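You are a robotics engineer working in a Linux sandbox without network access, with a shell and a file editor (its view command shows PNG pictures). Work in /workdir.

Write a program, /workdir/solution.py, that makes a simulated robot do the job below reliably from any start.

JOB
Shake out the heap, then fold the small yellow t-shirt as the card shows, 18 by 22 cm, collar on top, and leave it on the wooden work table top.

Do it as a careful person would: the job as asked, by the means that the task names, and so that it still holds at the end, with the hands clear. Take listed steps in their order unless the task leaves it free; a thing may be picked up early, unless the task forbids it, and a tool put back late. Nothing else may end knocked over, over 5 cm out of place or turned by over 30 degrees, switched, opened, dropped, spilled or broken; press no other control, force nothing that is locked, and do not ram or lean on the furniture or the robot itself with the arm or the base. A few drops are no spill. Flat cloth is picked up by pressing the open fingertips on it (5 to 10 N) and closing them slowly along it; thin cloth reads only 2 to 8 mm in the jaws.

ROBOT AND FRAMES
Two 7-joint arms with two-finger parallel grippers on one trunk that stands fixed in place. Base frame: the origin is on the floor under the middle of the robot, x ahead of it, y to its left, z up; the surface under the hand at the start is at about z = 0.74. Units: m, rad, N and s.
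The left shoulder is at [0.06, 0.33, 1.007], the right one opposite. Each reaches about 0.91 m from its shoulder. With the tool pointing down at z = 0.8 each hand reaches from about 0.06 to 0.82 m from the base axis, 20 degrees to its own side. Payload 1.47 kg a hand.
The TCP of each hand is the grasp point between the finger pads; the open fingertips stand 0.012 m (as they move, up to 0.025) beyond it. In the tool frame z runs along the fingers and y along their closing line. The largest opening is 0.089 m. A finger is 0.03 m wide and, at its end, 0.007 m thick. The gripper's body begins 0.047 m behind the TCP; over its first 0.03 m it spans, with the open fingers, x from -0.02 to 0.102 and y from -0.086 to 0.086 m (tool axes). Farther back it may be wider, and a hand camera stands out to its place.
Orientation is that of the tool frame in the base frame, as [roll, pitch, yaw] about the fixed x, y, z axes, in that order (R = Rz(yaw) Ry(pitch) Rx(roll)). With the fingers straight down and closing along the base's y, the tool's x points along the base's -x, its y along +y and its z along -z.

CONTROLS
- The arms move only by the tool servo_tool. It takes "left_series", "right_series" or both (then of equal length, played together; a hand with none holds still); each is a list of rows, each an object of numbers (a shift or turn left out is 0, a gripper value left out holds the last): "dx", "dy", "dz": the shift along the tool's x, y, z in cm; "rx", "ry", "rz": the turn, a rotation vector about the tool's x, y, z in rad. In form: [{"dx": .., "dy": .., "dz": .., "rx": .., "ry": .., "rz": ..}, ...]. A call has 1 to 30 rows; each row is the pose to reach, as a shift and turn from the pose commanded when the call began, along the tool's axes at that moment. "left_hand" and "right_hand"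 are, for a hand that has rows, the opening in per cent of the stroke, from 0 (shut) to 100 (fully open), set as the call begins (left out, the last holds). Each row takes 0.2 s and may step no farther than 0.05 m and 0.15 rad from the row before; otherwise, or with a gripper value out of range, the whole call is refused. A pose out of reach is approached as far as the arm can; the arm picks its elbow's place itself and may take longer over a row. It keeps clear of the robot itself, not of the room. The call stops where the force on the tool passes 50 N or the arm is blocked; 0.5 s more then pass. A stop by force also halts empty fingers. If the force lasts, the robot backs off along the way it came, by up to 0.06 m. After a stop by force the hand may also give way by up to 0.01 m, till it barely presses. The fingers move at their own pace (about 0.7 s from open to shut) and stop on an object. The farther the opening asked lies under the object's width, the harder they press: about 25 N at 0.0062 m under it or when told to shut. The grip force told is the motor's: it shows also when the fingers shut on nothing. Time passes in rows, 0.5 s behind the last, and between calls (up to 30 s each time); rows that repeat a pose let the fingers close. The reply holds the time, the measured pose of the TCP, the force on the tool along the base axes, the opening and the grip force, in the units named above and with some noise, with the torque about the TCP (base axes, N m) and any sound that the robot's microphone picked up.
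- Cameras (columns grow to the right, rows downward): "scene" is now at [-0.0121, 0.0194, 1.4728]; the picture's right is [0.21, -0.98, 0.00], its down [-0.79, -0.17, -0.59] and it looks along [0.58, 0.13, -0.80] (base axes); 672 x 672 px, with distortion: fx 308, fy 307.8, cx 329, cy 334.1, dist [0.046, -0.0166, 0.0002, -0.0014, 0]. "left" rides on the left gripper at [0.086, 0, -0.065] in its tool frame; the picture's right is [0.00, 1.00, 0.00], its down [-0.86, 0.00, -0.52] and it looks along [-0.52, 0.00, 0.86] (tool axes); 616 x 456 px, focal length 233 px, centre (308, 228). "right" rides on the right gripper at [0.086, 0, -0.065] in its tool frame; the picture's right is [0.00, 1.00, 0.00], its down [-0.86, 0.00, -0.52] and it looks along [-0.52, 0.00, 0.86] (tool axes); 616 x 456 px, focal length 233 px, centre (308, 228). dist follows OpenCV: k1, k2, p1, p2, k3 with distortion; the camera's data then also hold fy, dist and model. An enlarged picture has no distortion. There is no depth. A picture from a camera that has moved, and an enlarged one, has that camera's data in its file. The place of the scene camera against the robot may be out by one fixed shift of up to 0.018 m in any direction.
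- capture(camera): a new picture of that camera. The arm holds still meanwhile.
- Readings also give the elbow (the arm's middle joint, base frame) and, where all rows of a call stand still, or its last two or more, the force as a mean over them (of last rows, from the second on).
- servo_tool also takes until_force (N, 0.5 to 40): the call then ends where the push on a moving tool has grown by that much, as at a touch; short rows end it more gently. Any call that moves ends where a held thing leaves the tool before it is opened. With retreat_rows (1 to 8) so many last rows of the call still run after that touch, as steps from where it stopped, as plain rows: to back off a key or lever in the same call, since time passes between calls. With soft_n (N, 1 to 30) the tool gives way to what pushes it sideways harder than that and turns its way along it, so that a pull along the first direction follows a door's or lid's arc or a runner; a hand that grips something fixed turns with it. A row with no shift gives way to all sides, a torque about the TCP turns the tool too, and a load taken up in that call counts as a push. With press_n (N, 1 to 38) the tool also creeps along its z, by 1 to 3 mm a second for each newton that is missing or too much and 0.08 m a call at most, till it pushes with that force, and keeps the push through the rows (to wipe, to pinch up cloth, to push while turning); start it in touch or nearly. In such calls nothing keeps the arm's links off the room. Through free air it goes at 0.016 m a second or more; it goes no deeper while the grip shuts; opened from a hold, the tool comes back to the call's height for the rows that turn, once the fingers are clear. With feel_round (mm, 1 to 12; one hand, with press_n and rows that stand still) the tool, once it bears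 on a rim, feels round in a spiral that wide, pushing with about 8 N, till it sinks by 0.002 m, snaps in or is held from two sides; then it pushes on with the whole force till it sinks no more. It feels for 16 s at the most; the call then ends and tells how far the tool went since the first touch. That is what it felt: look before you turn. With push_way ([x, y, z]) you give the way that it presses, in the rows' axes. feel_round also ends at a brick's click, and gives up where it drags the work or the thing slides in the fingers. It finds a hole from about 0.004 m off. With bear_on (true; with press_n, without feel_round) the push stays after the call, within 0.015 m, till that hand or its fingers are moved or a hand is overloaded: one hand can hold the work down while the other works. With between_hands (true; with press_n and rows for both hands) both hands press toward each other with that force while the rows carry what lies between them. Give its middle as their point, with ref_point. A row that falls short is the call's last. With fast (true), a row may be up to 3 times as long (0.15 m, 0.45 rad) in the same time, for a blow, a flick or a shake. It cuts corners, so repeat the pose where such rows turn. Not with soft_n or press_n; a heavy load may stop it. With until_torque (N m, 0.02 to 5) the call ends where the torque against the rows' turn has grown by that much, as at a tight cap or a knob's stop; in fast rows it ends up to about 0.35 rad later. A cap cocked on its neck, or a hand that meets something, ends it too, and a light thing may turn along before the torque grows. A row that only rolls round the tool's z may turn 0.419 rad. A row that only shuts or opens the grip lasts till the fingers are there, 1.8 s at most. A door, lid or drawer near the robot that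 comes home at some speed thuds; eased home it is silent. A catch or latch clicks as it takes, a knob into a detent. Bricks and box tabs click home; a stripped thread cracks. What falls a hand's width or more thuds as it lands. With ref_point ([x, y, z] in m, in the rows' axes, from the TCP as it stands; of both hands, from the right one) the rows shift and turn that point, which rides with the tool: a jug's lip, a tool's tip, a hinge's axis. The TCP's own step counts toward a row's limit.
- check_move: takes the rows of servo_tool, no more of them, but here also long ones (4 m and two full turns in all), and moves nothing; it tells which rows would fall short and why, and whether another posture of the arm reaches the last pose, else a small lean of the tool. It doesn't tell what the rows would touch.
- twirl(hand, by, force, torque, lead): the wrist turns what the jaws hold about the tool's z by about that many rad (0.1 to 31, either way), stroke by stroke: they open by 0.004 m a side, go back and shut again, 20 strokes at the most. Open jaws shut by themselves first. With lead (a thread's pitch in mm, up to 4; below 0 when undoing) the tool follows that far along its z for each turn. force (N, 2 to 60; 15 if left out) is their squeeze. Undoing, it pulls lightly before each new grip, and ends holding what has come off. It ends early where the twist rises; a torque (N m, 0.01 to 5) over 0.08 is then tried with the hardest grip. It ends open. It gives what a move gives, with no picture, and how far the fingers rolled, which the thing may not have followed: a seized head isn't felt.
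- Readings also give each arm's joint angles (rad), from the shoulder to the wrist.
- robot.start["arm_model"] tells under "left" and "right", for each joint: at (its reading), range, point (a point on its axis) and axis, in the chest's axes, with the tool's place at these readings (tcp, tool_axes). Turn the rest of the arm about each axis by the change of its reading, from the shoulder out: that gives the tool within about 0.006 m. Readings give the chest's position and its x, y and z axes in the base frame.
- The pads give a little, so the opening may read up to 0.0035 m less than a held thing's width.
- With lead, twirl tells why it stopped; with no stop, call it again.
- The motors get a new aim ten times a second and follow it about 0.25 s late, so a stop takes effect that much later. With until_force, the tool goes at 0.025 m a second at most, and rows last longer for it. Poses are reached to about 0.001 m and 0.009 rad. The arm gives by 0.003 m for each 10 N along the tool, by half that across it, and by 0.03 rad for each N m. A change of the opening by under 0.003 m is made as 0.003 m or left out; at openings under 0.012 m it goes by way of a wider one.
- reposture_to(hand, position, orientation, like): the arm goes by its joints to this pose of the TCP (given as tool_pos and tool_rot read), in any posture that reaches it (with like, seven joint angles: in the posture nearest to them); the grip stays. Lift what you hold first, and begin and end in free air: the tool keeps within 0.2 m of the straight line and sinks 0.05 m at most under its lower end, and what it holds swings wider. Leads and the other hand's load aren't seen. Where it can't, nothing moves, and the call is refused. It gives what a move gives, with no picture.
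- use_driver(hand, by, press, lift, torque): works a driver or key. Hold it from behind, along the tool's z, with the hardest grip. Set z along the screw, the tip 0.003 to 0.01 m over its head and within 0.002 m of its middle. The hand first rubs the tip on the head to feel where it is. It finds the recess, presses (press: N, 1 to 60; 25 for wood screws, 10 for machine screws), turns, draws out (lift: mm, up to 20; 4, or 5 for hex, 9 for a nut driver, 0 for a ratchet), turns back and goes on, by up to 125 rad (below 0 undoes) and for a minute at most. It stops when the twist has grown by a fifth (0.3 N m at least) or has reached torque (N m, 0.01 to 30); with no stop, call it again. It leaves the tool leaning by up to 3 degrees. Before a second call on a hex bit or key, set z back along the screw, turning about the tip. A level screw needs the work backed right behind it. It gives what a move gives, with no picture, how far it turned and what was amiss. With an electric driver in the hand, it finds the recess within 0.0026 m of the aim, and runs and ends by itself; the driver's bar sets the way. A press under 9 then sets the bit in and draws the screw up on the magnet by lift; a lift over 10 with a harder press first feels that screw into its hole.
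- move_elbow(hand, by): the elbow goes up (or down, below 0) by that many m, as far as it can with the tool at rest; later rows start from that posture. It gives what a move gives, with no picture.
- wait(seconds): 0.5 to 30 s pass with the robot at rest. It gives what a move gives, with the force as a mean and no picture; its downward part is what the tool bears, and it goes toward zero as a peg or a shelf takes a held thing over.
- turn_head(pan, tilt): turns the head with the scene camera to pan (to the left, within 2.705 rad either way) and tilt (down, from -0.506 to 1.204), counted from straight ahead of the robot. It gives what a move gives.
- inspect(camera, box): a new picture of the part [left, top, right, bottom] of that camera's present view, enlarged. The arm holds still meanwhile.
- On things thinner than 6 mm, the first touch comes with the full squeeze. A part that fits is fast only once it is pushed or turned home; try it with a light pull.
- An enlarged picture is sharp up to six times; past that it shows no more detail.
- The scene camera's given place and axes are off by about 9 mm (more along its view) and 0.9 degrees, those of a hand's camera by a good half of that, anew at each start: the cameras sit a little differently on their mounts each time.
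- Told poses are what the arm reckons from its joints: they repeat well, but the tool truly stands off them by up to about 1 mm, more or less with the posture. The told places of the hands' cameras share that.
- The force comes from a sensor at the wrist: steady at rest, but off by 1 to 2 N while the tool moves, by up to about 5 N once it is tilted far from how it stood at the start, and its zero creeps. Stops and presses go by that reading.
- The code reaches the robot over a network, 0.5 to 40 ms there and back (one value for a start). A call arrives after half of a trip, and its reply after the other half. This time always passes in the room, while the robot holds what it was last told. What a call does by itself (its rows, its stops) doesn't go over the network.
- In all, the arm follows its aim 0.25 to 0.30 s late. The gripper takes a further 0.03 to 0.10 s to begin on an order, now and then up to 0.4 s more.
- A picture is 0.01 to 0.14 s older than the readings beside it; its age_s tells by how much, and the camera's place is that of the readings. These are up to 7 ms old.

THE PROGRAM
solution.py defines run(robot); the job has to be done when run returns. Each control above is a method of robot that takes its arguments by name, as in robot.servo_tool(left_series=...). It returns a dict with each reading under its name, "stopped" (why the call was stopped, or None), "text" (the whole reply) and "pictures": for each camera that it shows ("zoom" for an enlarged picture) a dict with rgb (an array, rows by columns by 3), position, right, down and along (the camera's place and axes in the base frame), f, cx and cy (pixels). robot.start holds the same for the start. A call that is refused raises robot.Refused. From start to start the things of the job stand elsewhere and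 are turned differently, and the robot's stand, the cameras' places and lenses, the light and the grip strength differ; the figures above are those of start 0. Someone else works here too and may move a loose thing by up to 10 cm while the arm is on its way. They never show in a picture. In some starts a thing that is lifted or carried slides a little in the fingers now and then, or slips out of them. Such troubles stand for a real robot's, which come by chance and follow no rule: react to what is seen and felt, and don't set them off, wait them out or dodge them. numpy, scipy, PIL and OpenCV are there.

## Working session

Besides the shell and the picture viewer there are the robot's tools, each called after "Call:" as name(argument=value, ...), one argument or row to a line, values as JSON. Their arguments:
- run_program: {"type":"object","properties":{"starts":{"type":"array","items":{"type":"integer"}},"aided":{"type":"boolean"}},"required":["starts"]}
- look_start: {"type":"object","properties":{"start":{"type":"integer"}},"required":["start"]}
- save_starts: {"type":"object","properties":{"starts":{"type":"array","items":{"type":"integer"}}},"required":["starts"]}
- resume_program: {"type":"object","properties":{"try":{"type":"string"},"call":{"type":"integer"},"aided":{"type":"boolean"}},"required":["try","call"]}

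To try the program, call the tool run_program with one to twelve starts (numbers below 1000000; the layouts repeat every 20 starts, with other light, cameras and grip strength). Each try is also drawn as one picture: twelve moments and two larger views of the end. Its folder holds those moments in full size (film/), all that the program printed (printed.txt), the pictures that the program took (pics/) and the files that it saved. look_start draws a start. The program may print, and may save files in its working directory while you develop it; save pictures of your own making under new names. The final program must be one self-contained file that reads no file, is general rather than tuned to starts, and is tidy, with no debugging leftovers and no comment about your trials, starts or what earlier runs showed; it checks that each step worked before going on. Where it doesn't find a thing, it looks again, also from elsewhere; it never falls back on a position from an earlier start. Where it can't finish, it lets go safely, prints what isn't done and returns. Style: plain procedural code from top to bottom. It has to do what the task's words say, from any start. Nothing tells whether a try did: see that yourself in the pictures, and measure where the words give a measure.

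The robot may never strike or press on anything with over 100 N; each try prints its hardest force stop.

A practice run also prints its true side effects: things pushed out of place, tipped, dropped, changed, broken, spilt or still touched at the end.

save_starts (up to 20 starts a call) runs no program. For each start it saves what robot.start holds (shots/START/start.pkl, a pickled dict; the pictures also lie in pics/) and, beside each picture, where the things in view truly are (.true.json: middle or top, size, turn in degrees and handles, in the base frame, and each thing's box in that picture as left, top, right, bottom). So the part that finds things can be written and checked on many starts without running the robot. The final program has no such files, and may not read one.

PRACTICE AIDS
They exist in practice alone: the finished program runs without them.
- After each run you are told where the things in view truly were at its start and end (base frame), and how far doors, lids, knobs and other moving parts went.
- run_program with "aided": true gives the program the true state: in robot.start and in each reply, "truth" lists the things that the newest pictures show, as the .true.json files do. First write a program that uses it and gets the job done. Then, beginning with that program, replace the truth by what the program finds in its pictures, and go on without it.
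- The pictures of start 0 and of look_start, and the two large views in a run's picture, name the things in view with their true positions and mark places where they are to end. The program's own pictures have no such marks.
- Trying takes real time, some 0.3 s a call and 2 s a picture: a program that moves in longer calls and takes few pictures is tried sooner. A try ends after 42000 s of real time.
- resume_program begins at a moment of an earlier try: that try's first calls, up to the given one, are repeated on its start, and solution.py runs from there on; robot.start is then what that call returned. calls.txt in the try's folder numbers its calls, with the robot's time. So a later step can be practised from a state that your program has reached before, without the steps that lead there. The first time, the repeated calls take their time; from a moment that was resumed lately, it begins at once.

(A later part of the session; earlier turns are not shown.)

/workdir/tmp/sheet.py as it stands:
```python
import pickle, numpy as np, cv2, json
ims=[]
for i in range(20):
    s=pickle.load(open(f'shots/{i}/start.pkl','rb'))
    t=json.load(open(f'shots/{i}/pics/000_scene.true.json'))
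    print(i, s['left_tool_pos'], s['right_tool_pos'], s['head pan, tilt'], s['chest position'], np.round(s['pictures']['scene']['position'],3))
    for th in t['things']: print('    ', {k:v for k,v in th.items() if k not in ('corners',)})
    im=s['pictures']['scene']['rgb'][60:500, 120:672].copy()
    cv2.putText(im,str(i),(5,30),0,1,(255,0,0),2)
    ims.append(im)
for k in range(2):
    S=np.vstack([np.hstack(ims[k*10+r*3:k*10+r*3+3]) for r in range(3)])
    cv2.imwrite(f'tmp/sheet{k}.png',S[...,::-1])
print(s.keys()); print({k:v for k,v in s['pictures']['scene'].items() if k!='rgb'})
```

```bash
cd /workdir && for s in 22 24; do echo "=== $s"; cat runs/017_start$s/calls.txt | tail -60 | cut -c1-150; done; tail -120 runs/017_start24/log.txt | cut -c1-330
```

```text
=== 22
109 173.6 s servo_tool
110 175.5 s servo_tool
111 178.1 s servo_tool
112 180.2 s servo_tool
113 182.3 s servo_tool
114 186.1 s reposture_to
115 187.7 s servo_tool
116 187.7 s capture
117 187.8 s capture
118 187.9 s inspect
119 189.5 s servo_tool
120 191.1 s servo_tool
121 192.4 s servo_tool
122 194.0 s servo_tool
123 195.6 s servo_tool
124 197.4 s servo_tool
125 200.0 s servo_tool
126 201.5 s servo_tool
127 202.9 s servo_tool
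128 206.1 s reposture_to
129 206.8 s servo_tool
130 206.9 s capture
131 206.9 s capture
132 207.0 s inspect
133 209.0 s servo_tool
134 210.3 s servo_tool
135 211.7 s servo_tool
136 213.7 s servo_tool
137 217.2 s servo_tool
138 217.3 s capture
139 217.3 s capture
140 219.8 s servo_tool
141 222.5 s servo_tool
142 225.1 s servo_tool
143 226.6 s servo_tool
144 226.7 s capture
145 226.7 s capture
146 226.8 s inspect
147 229.5 s servo_tool
148 231.7 s servo_tool
149 233.0 s servo_tool
150 235.6 s servo_tool
151 238.3 s servo_tool
152 238.4 s inspect
153 241.7 s servo_tool
154 244.5 s servo_tool
155 246.3 s servo_tool
156 247.0 s servo_tool
157 247.1 s capture
158 247.2 s capture
159 247.3 s inspect
160 249.9 s servo_tool
161 257.3 s servo_tool
162 259.7 s servo_tool
163 261.4 s servo_tool
164 262.2 s servo_tool
165 262.3 s capture
166 262.3 s capture
167 262.4 s inspect
168 264.9 s servo_tool
=== 24
120 179.3 s servo_tool
121 181.8 s servo_tool
122 184.3 s servo_tool
123 186.7 s servo_tool
124 189.1 s servo_tool
125 194.2 s reposture_to
126 194.9 s servo_tool
127 195.0 s capture
128 195.0 s capture
129 195.1 s inspect
130 197.5 s servo_tool
131 199.7 s servo_tool
132 201.0 s servo_tool
133 202.8 s servo_tool
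134 205.2 s servo_tool
135 207.1 s servo_tool
136 210.2 s servo_tool
137 211.6 s servo_tool
138 213.7 s servo_tool
139 217.8 s reposture_to
140 218.5 s servo_tool
141 218.5 s capture
142 218.6 s capture
143 218.7 s inspect
144 220.7 s servo_tool
145 222.0 s servo_tool
146 223.4 s servo_tool
147 225.2 s servo_tool
148 228.7 s servo_tool
149 228.7 s capture
150 228.8 s capture
151 231.2 s servo_tool
152 233.9 s servo_tool
153 236.1 s servo_tool
154 236.8 s servo_tool
155 236.9 s capture
156 236.9 s capture
157 237.0 s inspect
158 239.6 s servo_tool
159 241.7 s servo_tool
160 243.1 s servo_tool
161 245.2 s servo_tool
162 247.8 s servo_tool
163 247.8 s inspect
164 250.8 s servo_tool
165 252.9 s servo_tool
166 254.6 s servo_tool
167 255.4 s servo_tool
168 255.4 s capture
169 255.5 s capture
170 255.6 s inspect
171 258.2 s servo_tool
172 265.5 s servo_tool
173 267.9 s servo_tool
174 269.6 s servo_tool
175 270.4 s servo_tool
176 270.4 s capture
177 270.5 s capture
178 270.6 s inspect
179 273.0 s servo_tool
## one frame [0.435, -0.018] 0.041
   L [0.156, 0.162, 0.161, 0.162, 0.161, 0.16, 0.162, 0.161, 0.16, 0.161, 0.16, 0.162, 0.163, 0.206, 0.215, 0.226, 0.233, 0.239, 0.214, 0.153, 0.106, 0.063]
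   R [-0.094, -0.095, -0.095, -0.096, -0.095, -0.096, -0.095, -0.094, -0.094, -0.095, -0.094, -0.095, -0.094, -0.092, -0.091, -0.092, -0.095, -0.098, -0.099, -0.099, -0.1, -0.065]
   near [-0.003, 0.001, 0.0, 0.001, 0.0, 0.001, -0.002, -0.004, -0.003]
   far [0.423, 0.436, 0.433, 0.428, 0.426, 0.427, 0.434, 0.433, 0.422]
   crease [-0.095, -0.095] 0.005
   side right u 0.017 jaws 0.149 width 0.085
   side left u 0.346 jaws 0.233 width 0.085
      servo 5 rows 2.6 s 12 real   GAP 0.145
      servo 4 rows 2.2 s 42 real   GAP 0.148
      servo 4 rows 1.3 s 51 real   
  pressed t 201.0 | l [0.776, 0.23, 0.742] F [-1.3, 0.6, 5.0] w 0.0352 | r [0.449, 0.135, 0.743] F [-0.7, -0.6, 5.0] w 0.0359
        Q [0.166, 1.096, -0.047, 0.955, 0.037, 1.009, 0.166] [1.204, 0.71, -0.363, 1.703, 0.264, 0.726, 0.695]
     T H [[0.448, -0.047, 0.75], [0.443, 0.137, 0.755]] S [[0.79, 0.228, 0.741], [0.775, 0.028, 0.764]] N [0.864, -0.004, 0.742] open 0.76 top 0.766 {}
      servo 3 rows 1.8 s 74 real   
  closed t 202.8 | l [0.776, 0.228, 0.742] F [-0.3, -0.7, 5.9] w 0.0015 | r [0.45, 0.135, 0.743] F [-0.3, -1.4, 6.1] w 0.0025
        Q [0.164, 1.105, -0.044, 0.937, 0.038, 1.021, 0.164] [1.203, 0.709, -0.363, 1.705, 0.264, 0.721, 0.693]
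     T H [[0.444, -0.033, 0.75], [0.45, 0.135, 0.757]] S [[0.79, 0.234, 0.741], [0.772, 0.03, 0.763]] N [0.862, -0.003, 0.742] open 0.76 top 0.764 {}
      servo 5 rows 2.4 s 103 real  MISS 0.007 
      servo 6 rows 1.9 s 79 real   GAP 0.112
  folded t 207.1 | l [0.784, -0.038, 0.768] F [-1.3, 0.6, -0.4] w 0.0015 | r [0.453, 0.033, 0.762] F [-0.2, 0.5, -0.2] w 0.0025
        Q [0.805, 1.133, -0.456, 1.183, -0.264, 0.3, 0.988] [0.051, 0.52, 0.728, 2.496, 0.356, -0.408, 0.192]
     T H [[0.444, -0.034, 0.751], [0.449, 0.026, 0.775]] S [[0.796, -0.032, 0.776], [0.771, 0.02, 0.761]] N [0.862, -0.004, 0.742] open 0.54 top 0.777 {}
      servo 7 rows 3.1 s 67 real   GAP 0.106
  released t 210.2 | l [0.757, -0.08, 0.846] F [-1.0, 0.8, -0.1] w 0.0395 | r [0.439, -0.029, 0.843] F [-0.6, 0.5, 0.2] w 0.0405
        Q [0.897, 0.986, -0.463, 1.21, -0.267, 0.447, 0.984] [-0.955, 0.251, 1.552, 2.705, 0.047, -0.168, 0.436]
     T H [[0.444, -0.034, 0.751], [0.445, 0.011, 0.758]] S [[0.793, -0.038, 0.764], [0.77, 0.025, 0.759]] N [0.862, -0.004, 0.742] open 0.54 top 0.771 {}
      servo 3 rows 1.4 s 8 real   
      servo 4 rows 2.1 s 9 real   
REPOSTURE right [-1.881, -0.211, 2.117, 1.553, 0.094, 1.166, 0.248]
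      servo 1 rows 0.7 s 4 real   
look t 218.5 | l [0.621, 0.15, 1.101] F [-0.6, 0.8, 0.3] w 0.0887 | r [0.62, -0.15, 1.101] F [-0.3, 0.1, 0.3] w 0.0887
        Q [0.449, 0.11, -0.096, 1.566, -0.117, 1.155, 0.38] [0.374, 0.113, -0.021, 1.553, -0.117, 1.171, 0.384]
     T H [[0.444, -0.034, 0.751], [0.445, 0.011, 0.758]] S [[0.793, -0.038, 0.764], [0.77, 0.025, 0.759]] N [0.862, -0.004, 0.742] open 0.54 top 0.771 {}
## two frame [0.433, -0.007] 0.016
   L [0.088, 0.09, 0.092, 0.093, 0.095, 0.095, 0.094, 0.094, 0.094, 0.096, 0.095, 0.097, 0.095, 0.094, 0.094, 0.094, 0.095, 0.097, 0.099, 0.1, 0.098, 0.062]
   R [-0.09, -0.092, -0.094, -0.095, -0.095, -0.093, -0.094, -0.092, -0.092, -0.095, -0.095, -0.095, -0.096, -0.094, -0.094, -0.094, -0.097, -0.097, -0.099, -0.1, -0.1, -0.062]
   near [-0.005, -0.001, 0.001, 0.002, 0.0, 0.0, -0.001, -0.001, -0.005]
   far [0.421, 0.433, 0.433, 0.426, 0.424, 0.426, 0.433, 0.431, 0.421]
   widths [0.185, 0.194]
      servo 6 rows 2.2 s 10 real   GAP 0.149
      servo 4 rows 1.3 s 18 real   GAP 0.139
      servo 4 rows 1.4 s 52 real   GAP 0.137
  pressed t 223.4 | l [0.44, 0.051, 0.745] F [0.0, 0.9, 0.2] w 0.0359 | r [0.441, -0.066, 0.745] F [0.0, 0.1, 0.4] w 0.0352
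        Q [0.588, 0.293, 0.038, 2.368, 0.061, 0.354, 2.152] [0.506, 0.278, 0.087, 2.391, 0.035, 0.354, 2.114]
     T H [[0.444, -0.032, 0.751], [0.445, 0.013, 0.758]] S [[0.793, -0.038, 0.764], [0.77, 0.025, 0.759]] N [0.862, -0.004, 0.742] open 0.54 top 0.771 {}
      servo 3 rows 1.8 s 95 real   GAP 0.136
  closed t 225.2 | l [0.442, 0.05, 0.747] F [-0.3, 1.5, 5.8] w 0.0029 | r [0.443, -0.065, 0.747] F [-0.2, -0.1, 5.5] w 0.0029
        Q [0.59, 0.291, 0.037, 2.367, 0.061, 0.353, 2.154] [0.506, 0.276, 0.087, 2.388, 0.035, 0.354, 2.112]
     T H [[0.435, -0.032, 0.751], [0.435, 0.013, 0.757]] S [[0.78, -0.039, 0.763], [0.759, 0.024, 0.759]] N [0.851, -0.006, 0.742] open 0.53 top 0.772 {}
      servo 11 rows 3.5 s 164 real   GAP 0.138
   collar seen 0.254
      servo 5 rows 2.5 s 132 real   GAP 0.137
  folded t 231.2 | l [0.602, 0.054, 0.773] F [-0.1, 1.0, -0.1] w 0.0029 | r [0.605, -0.064, 0.773] F [-0.1, 0.5, 0.2] w 0.0029
        Q [0.429, 0.627, 0.016, 1.681, 0.106, 0.792, 1.957] [0.365, 0.627, 0.07, 1.682, 0.072, 0.794, 1.922]
     T H [[0.615, -0.027, 0.778], [0.611, 0.019, 0.776]] S [[0.585, -0.043, 0.752], [0.562, 0.024, 0.754]] N [0.649, -0.008, 0.742] open 0.28 top 0.789 {}
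      servo 7 rows 2.7 s 88 real   GAP 0.138
  released t 233.9 | l [0.638, 0.059, 0.862] F [0.2, 1.2, 0.0] w 0.0395 | r [0.641, -0.069, 0.862] F [-0.1, 0.0, 0.3] w 0.0401
        Q [0.408, 0.609, 0.0, 1.436, 0.099, 1.056, 1.948] [0.351, 0.609, 0.054, 1.438, 0.072, 1.058, 1.915]
     T H [[0.627, -0.029, 0.744], [0.624, 0.014, 0.744]] S [[0.585, -0.043, 0.753], [0.561, 0.024, 0.754]] N [0.649, -0.008, 0.742] open 0.28 top 0.776 {}
      servo 6 rows 2.2 s 9 real   
      servo 1 rows 0.7 s 3 real   
look t 236.8 | l [0.54, 0.149, 1.102] F [-0.7, 0.2, -0.1] w 0.0887 | r [0.54, -0.15, 1.101] F [-0.3, -0.1, 0.2] w 0.0887
        Q [0.344, -0.143, 0.07, 1.841, -0.131, 1.147, 0.454] [0.284, -0.148, 0.124, 1.852, -0.122, 1.136, 0.443]
     T H [[0.627, -0.029, 0.744], [0.624, 0.014, 0.744]] S [[0.585, -0.043, 0.753], [0.561, 0.024, 0.754]] N [0.649, -0.008, 0.742] open 0.28 top 0.776 {}
## three frame [0.43, -0.006] 0.013
   L [0.093, 0.095, 0.095, 0.094, 0.096, 0.098, 0.098, 0.097, 0.099, 0.103, 0.083]
   R [-0.093, -0.095, -0.095, -0.094, -0.096, -0.096, -0.098, -0.099, -0.099, -0.099, -0.087]
   near [0.004, 0.002, 0.001, 0.001, 0.001, -0.001, -0.0, -0.0, 0.0]
   far [0.21, 0.22, 0.221, 0.217, 0.215, 0.217, 0.224, 0.222, 0.21]
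   widths [0.186, 0.199] length 0.228
      servo 6 rows 2.8 s 10 real   GAP 0.149
      servo 4 rows 2.1 s 49 real   GAP 0.139
      servo 4 rows 1.4 s 69 real   GAP 0.139
  pressed t 243.1 | l [0.609, 0.054, 0.745] F [0.2, 1.7, 3.8] w 0.0448 | r [0.61, -0.062, 0.746] F [-0.8, -0.3, 5.0] w 0.0445
        Q [0.396, 0.763, 0.031, 1.518, 0.141, 0.911, 1.913] [0.351, 0.761, 0.073, 1.52, 0.101, 0.92, 1.902]
     T H [[0.628, -0.029, 0.744], [0.624, 0.014, 0.744]] S [[0.585, -0.042, 0.746], [0.561, 0.023, 0.752]] N [0.649, -0.009, 0.742] open 0.28 top 0.773 {}
      servo 3 rows 2.1 s 157 real   GAP 0.136
  closed t 245.2 | l [0.609, 0.052, 0.748] F [-1.5, 1.2, 10.9] w 0.0087 | r [0.61, -0.06, 0.748] F [-2.5, 0.1, 10.4] w 0.008
        Q [0.394, 0.757, 0.033, 1.522, 0.143, 0.904, 1.904] [0.349, 0.764, 0.077, 1.51, 0.106, 0.929, 1.897]
     T H [[0.62, -0.04, 0.749], [0.624, 0.024, 0.76]] S [[0.599, -0.04, 0.745], [0.576, 0.022, 0.752]] N [0.646, 0.0, 0.745] open 0.26 top 0.775 {}
      servo 10 rows 2.6 s 156 real  MISS 0.007 GAP 0.136
  hanging t 247.8 | l [0.723, 0.057, 0.983] F [-0.9, 0.3, -0.3] w 0.0072 | r [0.723, -0.062, 0.984] F [-0.5, 0.7, -0.4] w 0.0072
        Q [0.476, 0.527, -0.087, 1.354, -0.044, 0.867, 2.016] [0.426, 0.511, -0.031, 1.375, -0.063, 0.852, 1.986]
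     T H [[0.731, -0.042, 0.989], [0.73, 0.03, 0.998]] S [[0.723, -0.041, 0.968], [0.728, 0.028, 0.942]] N [0.77, 0.016, 0.985] open 0.1 top 1.009 {}
      servo 10 rows 3.0 s 147 real   GAP 0.137
  turned t 250.8 | l [0.503, 0.052, 0.762] F [-0.1, 0.8, 0.3] w 0.0076 | r [0.505, -0.063, 0.762] F [-0.4, 0.1, 0.0] w 0.0072
        Q [0.967, 0.351, -0.408, 2.395, -0.351, 0.04, 2.541] [0.888, 0.335, -0.361, 2.417, -0.36, 0.012, 2.485]
     T H [[0.514, -0.044, 0.767], [0.511, 0.026, 0.778]] S [[0.516, -0.044, 0.751], [0.543, 0.027, 0.751]] N [0.542, 0.014, 0.777] open 0.21 top 0.788 {}
      servo 7 rows 2.1 s 67 real   GAP 0.135
  released t 252.9 | l [0.451, 0.057, 0.848] F [-0.4, 0.9, -0.2] w 0.0488 | r [0.453, -0.069, 0.848] F [-0.4, 0.4, -0.2] w 0.0481
        Q [1.278, -0.04, -0.663, 2.519, -0.588, 0.314, 2.726] [1.196, -0.061, -0.614, 2.545, -0.576, 0.291, 2.656]
     T H [[0.473, -0.038, 0.764], [0.467, 0.011, 0.759]] S [[0.519, -0.045, 0.752], [0.543, 0.027, 0.752]] N [0.546, 0.014, 0.775] open 0.26 top 0.802 {}
      servo 6 rows 1.7 s 13 real   
      servo 1 rows 0.8 s 3 real   
look t 255.4 | l [0.55, 0.149, 1.101] F [-0.6, 0.6, -0.2] w 0.0887 | r [0.551, -0.149, 1.101] F [-0.1, 0.0, 0.4] w 0.0883
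        Q [1.4, -0.192, -0.89, 1.812, -0.33, 1.173, 0.586] [1.335, -0.171, -0.84, 1.806, -0.307, 1.169, 0.569]
     T H [[0.473, -0.038, 0.764], [0.467, 0.011, 0.759]] S [[0.519, -0.045, 0.752], [0.543, 0.027, 0.752]] N [0.546, 0.014, 0.775] open 0.26 top 0.802 {}
## four frame [0.448, -0.008] 0.042
   L [0.076, 0.084, 0.097, 0.096, 0.093, 0.094, 0.091, 0.093, 0.096, 0.095, 0.022]
   R [-0.092, -0.091, -0.092, -0.096, -0.095, -0.094, -0.093, -0.094, -0.093, -0.093, -0.084]
   near [0.004, 0.001, -0.0, -0.002, -0.001, 0.0, 0.001, 0.004, 0.013]
   far [0.21, 0.209, 0.21, 0.209, 0.21, 0.208, 0.207, 0.208, 0.203]
      servo 6 rows 2.8 s 9 real   GAP 0.138
      servo 30 rows 7.3 s 217 real   GAP 0.138
      servo 9 rows 2.4 s 61 real   GAP 0.138
      servo 6 rows 1.7 s 12 real   
      servo 1 rows 0.8 s 3 real   
look t 270.4 | l [0.55, 0.15, 1.1] F [-0.5, 0.6, -0.1] w 0.0883 | r [0.55, -0.15, 1.101] F [-0.5, 0.1, 0.2] w 0.0887
        Q [1.667, -0.293, -1.08, 1.808, -0.466, 1.211, 0.677] [1.588, -0.25, -1.031, 1.806, -0.414, 1.197, 0.648]
     T H [[0.47, -0.039, 0.761], [0.467, 0.011, 0.758]] S [[0.519, -0.046, 0.75], [0.542, 0.028, 0.753]] N [0.514, 0.01, 0.77] open 0.28 top 0.784 {}
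## end frame [0.446, -0.004] 0.015
   L [0.075, 0.101, 0.1, 0.096, 0.094, 0.094, 0.091, 0.095, 0.095, 0.096, 0.07]
   R [-0.095, -0.095, -0.096, -0.1, -0.098, -0.097, -0.095, -0.093, -0.091, -0.092, -0.09]
   near [0.005, 0.002, -0.0, 0.0, -0.001, -0.001, -0.001, 0.003, 0.018]
   far [0.215, 0.216, 0.216, 0.216, 0.215, 0.213, 0.211, 0.209, 0.208]
   END widths [0.199, 0.183] length 0.218 stray 0.004 skew 0.007 rosette [0.162, -0.001]
RESULT ['its size is off']
      servo 8 rows 2.6 s 8 real   
end 273.0 15:47:08
```

```bash
cd /workdir && ls runs/017_start24 runs/017_start24/film; python3 dev/sheet.py 'runs/017_start2[234]/d*_end.jpg' -c 3 -s 520 ; cat dev/sheet.py; cat dev/stereo.py
```

```text
runs/017_start24:
calls.txt
d01_line.jpg
d02_corners.jpg
d03_pair.jpg
d04_shoulders.jpg
d05_pair.jpg
d06_face.jpg
d07_hem.jpg
d08_pair.jpg
d09_shoulders.jpg
d10_pair.jpg
d11_face.jpg
d12_shoulders.jpg
d13_pair.jpg
d14_face.jpg
d15_flat.jpg
d16_flat.jpg
d17_side.jpg
d18_one.jpg
d19_one.jpg
d20_side.jpg
d21_two.jpg
d22_two.jpg
d23_midway.jpg
d24_three.jpg
d25_three.jpg
d26_hanging.jpg
d27_four.jpg
d28_four.jpg
d29_end.jpg
d30_end.jpg
film
film.png
log.txt
m01_line.npz
m02_corners.npz
m04_shoulders.npz
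m07_hem.npz
m09_shoulders.npz
m12_shoulders.npz
m15_flat.npz
m17_side.npz
m18_one.npz
m20_side.npz
m21_two.npz
m23_midway.npz
m24_three.npz
m27_four.npz
m29_end.npz
pics
printed.txt
solution.py

runs/017_start24/film:
00_0s.png
01_15s.png
02_36s.png
03_56s.png
04_73s.png
05_93s.png
06_114s.png
07_140s.png
08_168s.png
09_198s.png
10_234s.png
11_273s.png
import sys,glob; sys.path.insert(0,'/workdir/dev')
from vis import *
import argparse
a=argparse.ArgumentParser(); a.add_argument('pats',nargs='+'); a.add_argument('-c',type=int,default=4); a.add_argument('-s',type=int,default=400); a.add_argument('-o',default='/workdir/tmp/a.png'); a=a.parse_args()
fs=[f for p in a.pats for f in sorted(glob.glob(p)) if not f.endswith('_face.jpg')]
save(a.o,tile([cv2.imread(f)[...,::-1] for f in fs],a.c,a.s,[f.replace('runs/','').replace('pics/','').replace('start','s')[:-4] for f in fs]))
"""stereo.py run left_no right_no ... : height maps from the two hand cameras"""
import sys, json, glob, re, numpy as np, cv2
from PIL import Image
from scipy.spatial.transform import Rotation
src = open('/workdir/src/a_base.py').read() + open('/workdir/src/b_see.py').read()
g = {}; exec(src, g); g['log'] = lambda *a: None
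def load(f, err):
    p = json.load(open(f[:-4] + '.json')); p = {k: np.array(v) if isinstance(v, list) else v for k, v in p.items()}
    p['rgb'] = np.array(Image.open(f).convert('RGB'))
    axes = np.stack([p['right'], p['down'], p['along']], 1)
    p['position'] = p['position'] + axes @ err[:3]
    p['right'], p['down'], p['along'] = (axes @ Rotation.from_rotvec(err[3:]).as_matrix()).T
    return p
def heights(pl, pr, centre, half=0.15):
    xs = np.arange(centre[0] + half, centre[0] - half, -0.001); ys = np.arange(centre[1] + half, centre[1] - half, -0.001)
    G = np.stack(np.meshgrid(xs, ys, indexing='ij'), -1)
    hs = np.arange(-0.006, 0.06, 0.001); costs = []; ims = []
    for h in hs:
        v = []
        for p in (pl, pr):
            px = g['project'](p, np.dstack([G, np.full(G.shape[:2], 0.74 + h)])).astype(np.float32)
            rgb = cv2.remap(p['rgb'], px[..., 0], px[..., 1], cv2.INTER_CUBIC)
            a = np.log(rgb.astype(np.float32)[..., :2].sum(-1) + 10)
            a = cv2.GaussianBlur(a, (0, 0), 1.2) - cv2.GaussianBlur(a, (0, 0), 6)
            v.append(a)
        ims.append(rgb)
        B = lambda x: cv2.GaussianBlur(x, (0, 0), 8)
        costs.append(B(v[0] * v[1]) / np.sqrt(B(v[0] ** 2) * B(v[1] ** 2)))
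    costs = np.array(costs); k = costs.argmax(0)
    return hs[k], costs.max(0), np.take_along_axis(np.array(ims), k[None, ..., None], 0)[0]
if __name__ == '__main__':
    out = []
    E = {'left': np.array([-1.398, -1.054, 9.753, 1.081, -1.505, -4.065]) / 1000, 'right': np.array([4.373, -3.739, -4.588, 0.329, 1.596, 1.496]) / 1000}
    for a in sys.argv[1:]:
        run, k, x = a.split(':')
        ms=[eval(re.findall(r'\[.*?\]',l)[1]) for l in open(f'/workdir/runs/{run}/log.txt') if 'mount' in l]
        if len(ms)==2: E=dict(left=np.array(ms[0])/1000,right=np.array(ms[1])/1000)
        L = sorted(glob.glob(f'/workdir/runs/{run}/pics/*_left.png'))[int(k)]; R = sorted(glob.glob(f'/workdir/runs/{run}/pics/*_right.png'))[int(k)]
        h, c, im = heights(load(L, E['left']), load(R, E['right']), (float(x), 0))
        col = cv2.applyColorMap(np.clip(h / 0.05 * 255, 0, 255).astype(np.uint8), cv2.COLORMAP_TURBO)[..., ::-1]
        col = cv2.resize(col, None, fx=1.6, fy=1.6); im = cv2.resize(im, None, fx=1.6, fy=1.6)
        for i in range(20, 300, 22):
            for j in range(30, 290, 24):
                if c[i, j] > 0.5: cv2.putText(col, '%d' % round(h[i, j] * 1000), (int(j * 1.6) - 8, int(i * 1.6) + 4), 0, 0.42, (255, 255, 255), 1)
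        cv2.putText(im, a, (4, 16), 0, 0.5, (255, 255, 255), 1)
        out.append(np.vstack([im, col]))
    Image.fromarray(np.hstack(out)).save('/workdir/tmp/a.png')
```

View /workdir/tmp/a.png

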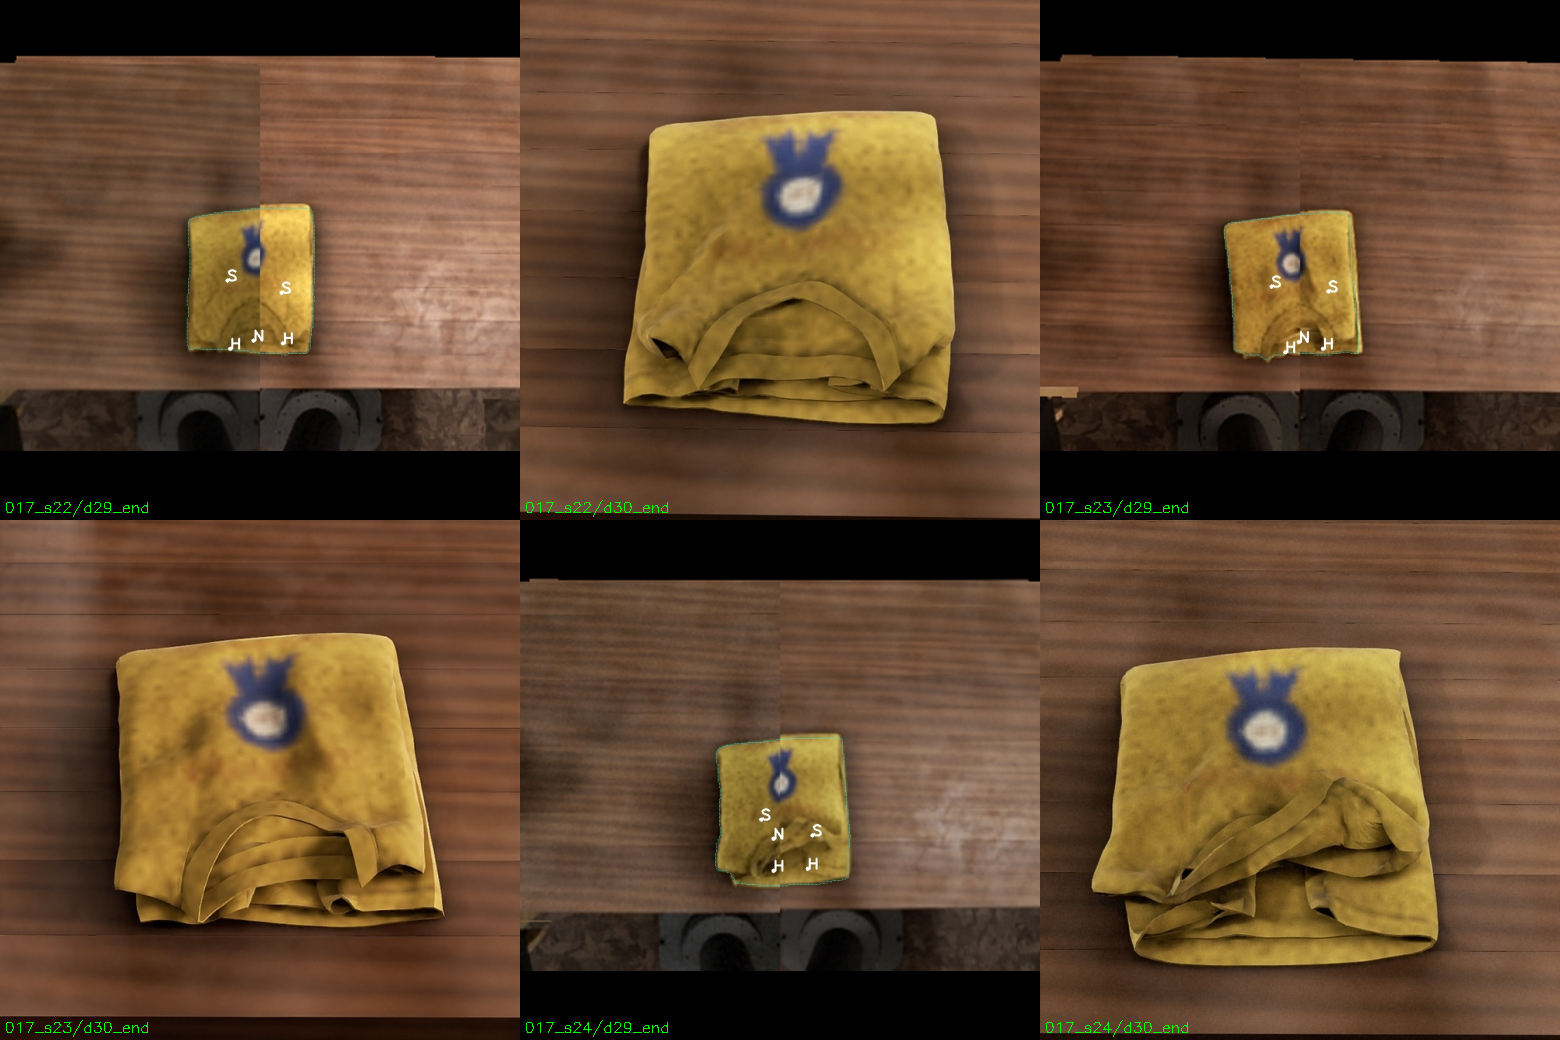

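```bash
cd /workdir && python3 dev/stereo.py 017_start22:-1:0.57 017_start23:-1:0.57 017_start31:-1:0.57 017_start24:-1:0.57; for s in 21 22 23 24 31; do echo $s; grep -A3 "turned t\|^look" runs/017_start$s/log.txt | grep "^     T" | tail -3 | cut -c1-220; done; cat runs/017_start22/printed.txt
```

```text
21
     T H [[0.433, -0.032, 0.758], [0.429, 0.143, 0.752]] S [[0.753, 0.201, 0.741], [0.758, 0.033, 0.753]] N [0.853, -0.015, 0.742] open 0.73 top 0.768 {}
     T H [[0.43, -0.016, 0.758], [0.435, 0.046, 0.757]] S [[0.746, -0.002, 0.763], [0.755, 0.043, 0.749]] N [0.852, -0.005, 0.742] open 0.54 top 0.781 {}
     T H [[0.621, -0.006, 0.747], [0.621, 0.056, 0.757]] S [[0.555, -0.021, 0.76], [0.56, 0.026, 0.748]] N [0.657, -0.023, 0.742] open 0.3 top 0.789 {}
22
     T H [[0.51, -0.031, 0.764], [0.514, 0.052, 0.764]] S [[0.549, -0.029, 0.758], [0.573, 0.047, 0.753]] N [0.532, 0.018, 0.784] open 0.22 top 0.801 {}
     T H [[0.482, -0.032, 0.763], [0.475, 0.047, 0.76]] S [[0.55, -0.03, 0.758], [0.574, 0.047, 0.753]] N [0.481, 0.012, 0.752] open 0.26 top 0.782 {}
     T H [[0.479, -0.032, 0.752], [0.471, 0.045, 0.757]] S [[0.552, -0.03, 0.753], [0.571, 0.049, 0.753]] N [0.483, 0.011, 0.746] open 0.27 top 0.778 {}
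23
     T H [[0.507, -0.033, 0.773], [0.514, 0.044, 0.78]] S [[0.553, -0.038, 0.749], [0.56, 0.041, 0.752]] N [0.522, 0.009, 0.775] open 0.21 top 0.792 {}
     T H [[0.469, -0.031, 0.758], [0.464, 0.026, 0.754]] S [[0.553, -0.038, 0.749], [0.56, 0.041, 0.753]] N [0.53, 0.012, 0.783] open 0.25 top 0.811 {}
     T H [[0.47, -0.032, 0.757], [0.465, 0.023, 0.752]] S [[0.554, -0.04, 0.749], [0.561, 0.042, 0.753]] N [0.48, 0.002, 0.755] open 0.26 top 0.772 {}
24
     T H [[0.514, -0.044, 0.767], [0.511, 0.026, 0.778]] S [[0.516, -0.044, 0.751], [0.543, 0.027, 0.751]] N [0.542, 0.014, 0.777] open 0.21 top 0.788 {}
     T H [[0.473, -0.038, 0.764], [0.467, 0.011, 0.759]] S [[0.519, -0.045, 0.752], [0.543, 0.027, 0.752]] N [0.546, 0.014, 0.775] open 0.26 top 0.802 {}
     T H [[0.47, -0.039, 0.761], [0.467, 0.011, 0.758]] S [[0.519, -0.046, 0.75], [0.542, 0.028, 0.753]] N [0.514, 0.01, 0.77] open 0.28 top 0.784 {}
31
     T H [[0.513, -0.038, 0.77], [0.514, 0.042, 0.774]] S [[0.544, -0.036, 0.749], [0.572, 0.049, 0.759]] N [0.525, -0.022, 0.773] open 0.22 top 0.799 {}
     T H [[0.479, -0.039, 0.768], [0.471, 0.03, 0.756]] S [[0.544, -0.036, 0.75], [0.573, 0.05, 0.759]] N [0.48, -0.021, 0.761] open 0.27 top 0.786 {}
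     T H [[0.475, -0.042, 0.755], [0.469, 0.025, 0.749]] S [[0.545, -0.036, 0.75], [0.572, 0.049, 0.757]] N [0.481, -0.023, 0.75] open 0.28 top 0.77 {}
The folded shirt measures 18.5 by 21.7 cm.
The shirt is folded.
```

View /workdir/tmp/a.png

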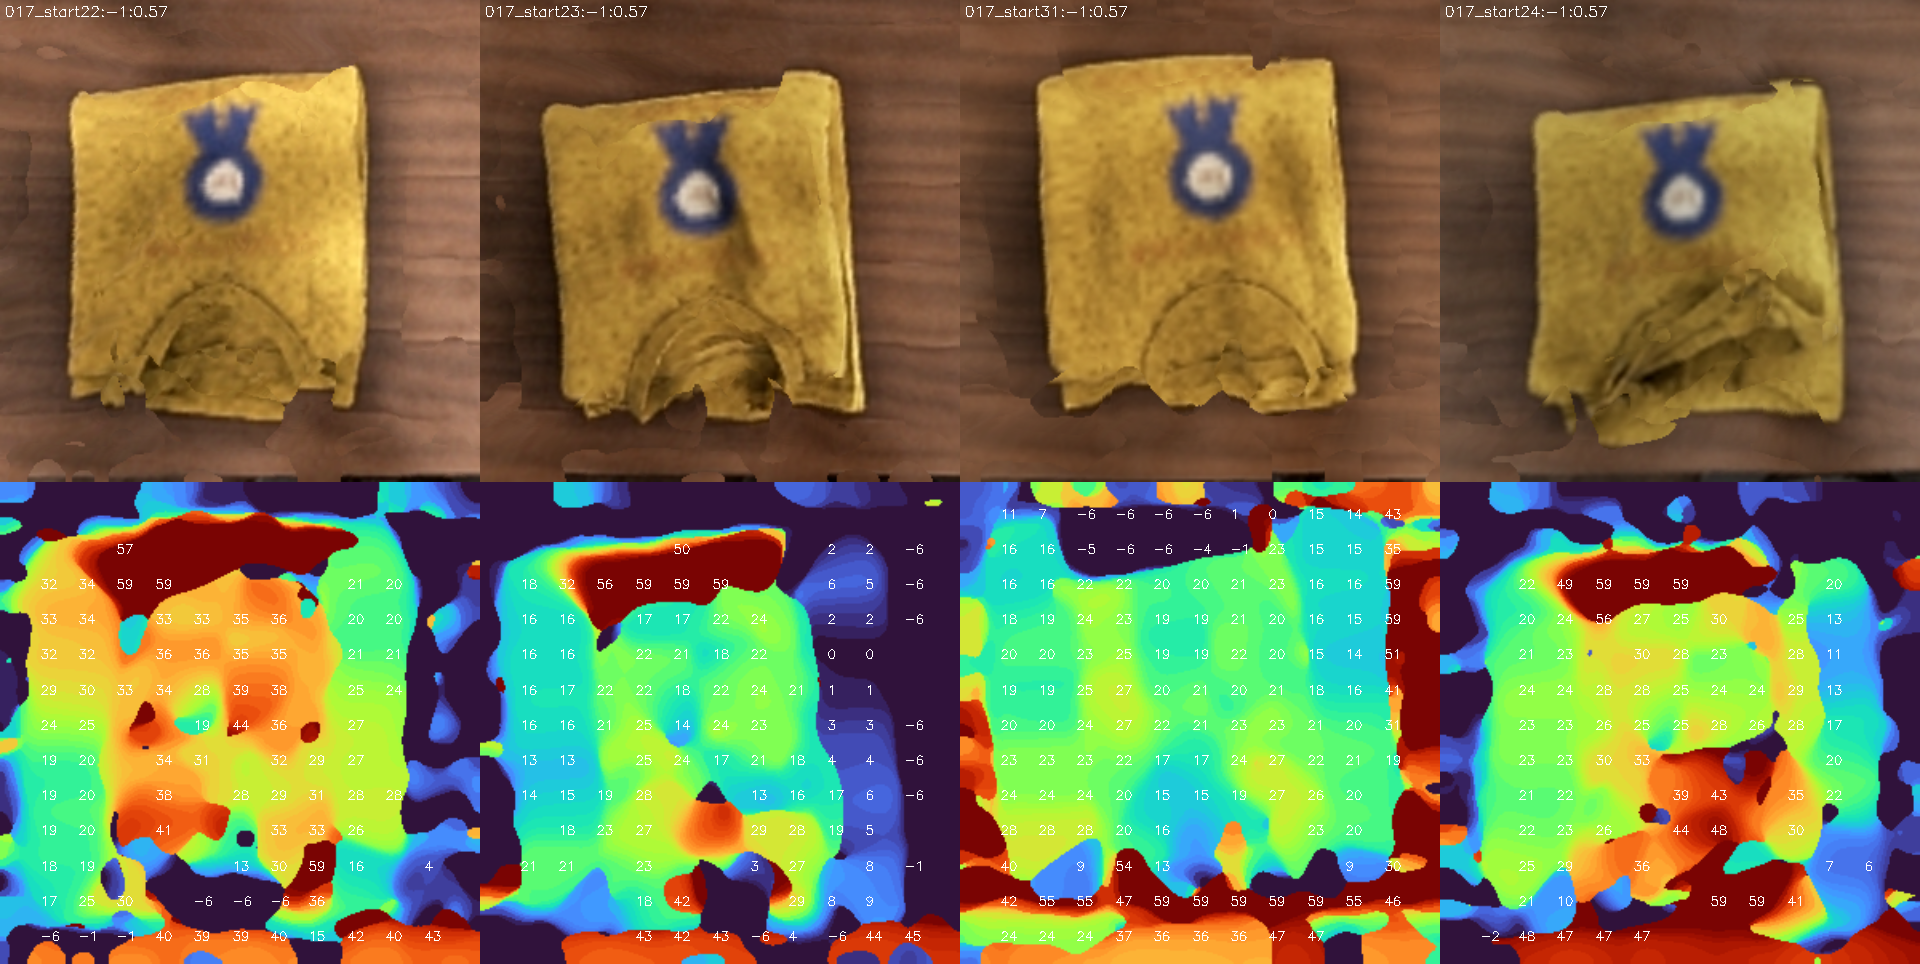

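```bash
cd /workdir && grep -l TROUBLE runs/017*/log.txt; for f in $(grep -l TROUBLE runs/017*/log.txt); do grep -B8 -A14 TROUBLE $f | grep -v "        Q" | cut -c1-220; done; grep -c MISSED runs/017*/log.txt
```

```text
runs/017_start20/log.txt
  pressed t 32.8 | l [0.643, 0.061, 0.744] F [-0.2, 1.0, 5.3] w 0.0356 | r [0.401, -0.46, 1.12] F [-0.1, 0.0, -0.5] w 0.0356
     T H [[0.648, 0.152, 0.742], [0.591, 0.152, 0.741]] S [[0.55, 0.246, 0.741], [0.636, 0.07, 0.741]] N [0.488, 0.157, 0.741] open 0.21 top 0.86 {}
      servo 3 rows 5.9 s 291 real   
  closed t 38.7 | l [0.645, 0.06, 0.745] F [0.2, 1.0, 6.9] w 0.0056 | r [0.401, -0.46, 1.12] F [0.0, -0.2, -0.4] w 0.0352
     T H [[0.648, 0.152, 0.742], [0.591, 0.152, 0.741]] S [[0.55, 0.246, 0.741], [0.638, 0.065, 0.743]] N [0.488, 0.157, 0.741] open 0.2 top 0.859 {}
      servo 15 rows 3.2 s 121 real stopped in row 13 (left hand): the held thing left the tool; the commanded pose is now the measured one MISS 0.010 
TROUBLE a move was stopped: stopped in row 13 (left hand): the held thing left the tool; the commanded pose is now the measured one
  trouble t 41.9 | l [0.536, 0.252, 1.342] F [0.3, -0.3, -0.2] w 0.0 | r [0.402, -0.46, 1.12] F [-0.1, -0.2, -0.1] w 0.0356
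     T H [[0.599, 0.263, 0.741], [0.549, 0.294, 0.741]] S [[0.502, 0.237, 0.741], [0.632, 0.226, 0.745]] N [0.593, 0.193, 0.745] open 0.22 top 0.81 {}
      servo 5 rows 2.2 s 55 real  MISS 0.056 
      servo 9 rows 3.2 s 17 real   
      servo 4 rows 2.1 s 8 real   
      servo 1 rows 1.5 s 6 real   
look t 50.9 | l [0.62, 0.149, 1.1] F [0.3, 0.0, 0.1] w 0.0888 | r [0.62, -0.15, 1.101] F [0.1, -0.4, -0.4] w 0.0888
     T H [[0.599, 0.263, 0.741], [0.549, 0.294, 0.741]] S [[0.502, 0.237, 0.741], [0.632, 0.226, 0.745]] N [0.593, 0.193, 0.745] open 0.22 top 0.81 {}
== ['heap', 'heap'] 0.429 [0.637, 0.339, 2.931, 4.713, 0.0] 14:14:07
   ready? 0.291 0.244 [0.424, 0.492] 2.931 0.339 172
      servo 4 rows 1.5 s 5 real   
      servo 4 rows 1.3 s 24 real   
runs/017_start20/log.txt:0
runs/017_start21/log.txt:0
runs/017_start22/log.txt:1
runs/017_start23/log.txt:1
runs/017_start24/log.txt:0
runs/017_start25/log.txt:0
runs/017_start26/log.txt:0
runs/017_start27/log.txt:0
runs/017_start28/log.txt:1
runs/017_start29/log.txt:0
runs/017_start30/log.txt:1
runs/017_start31/log.txt:0
```

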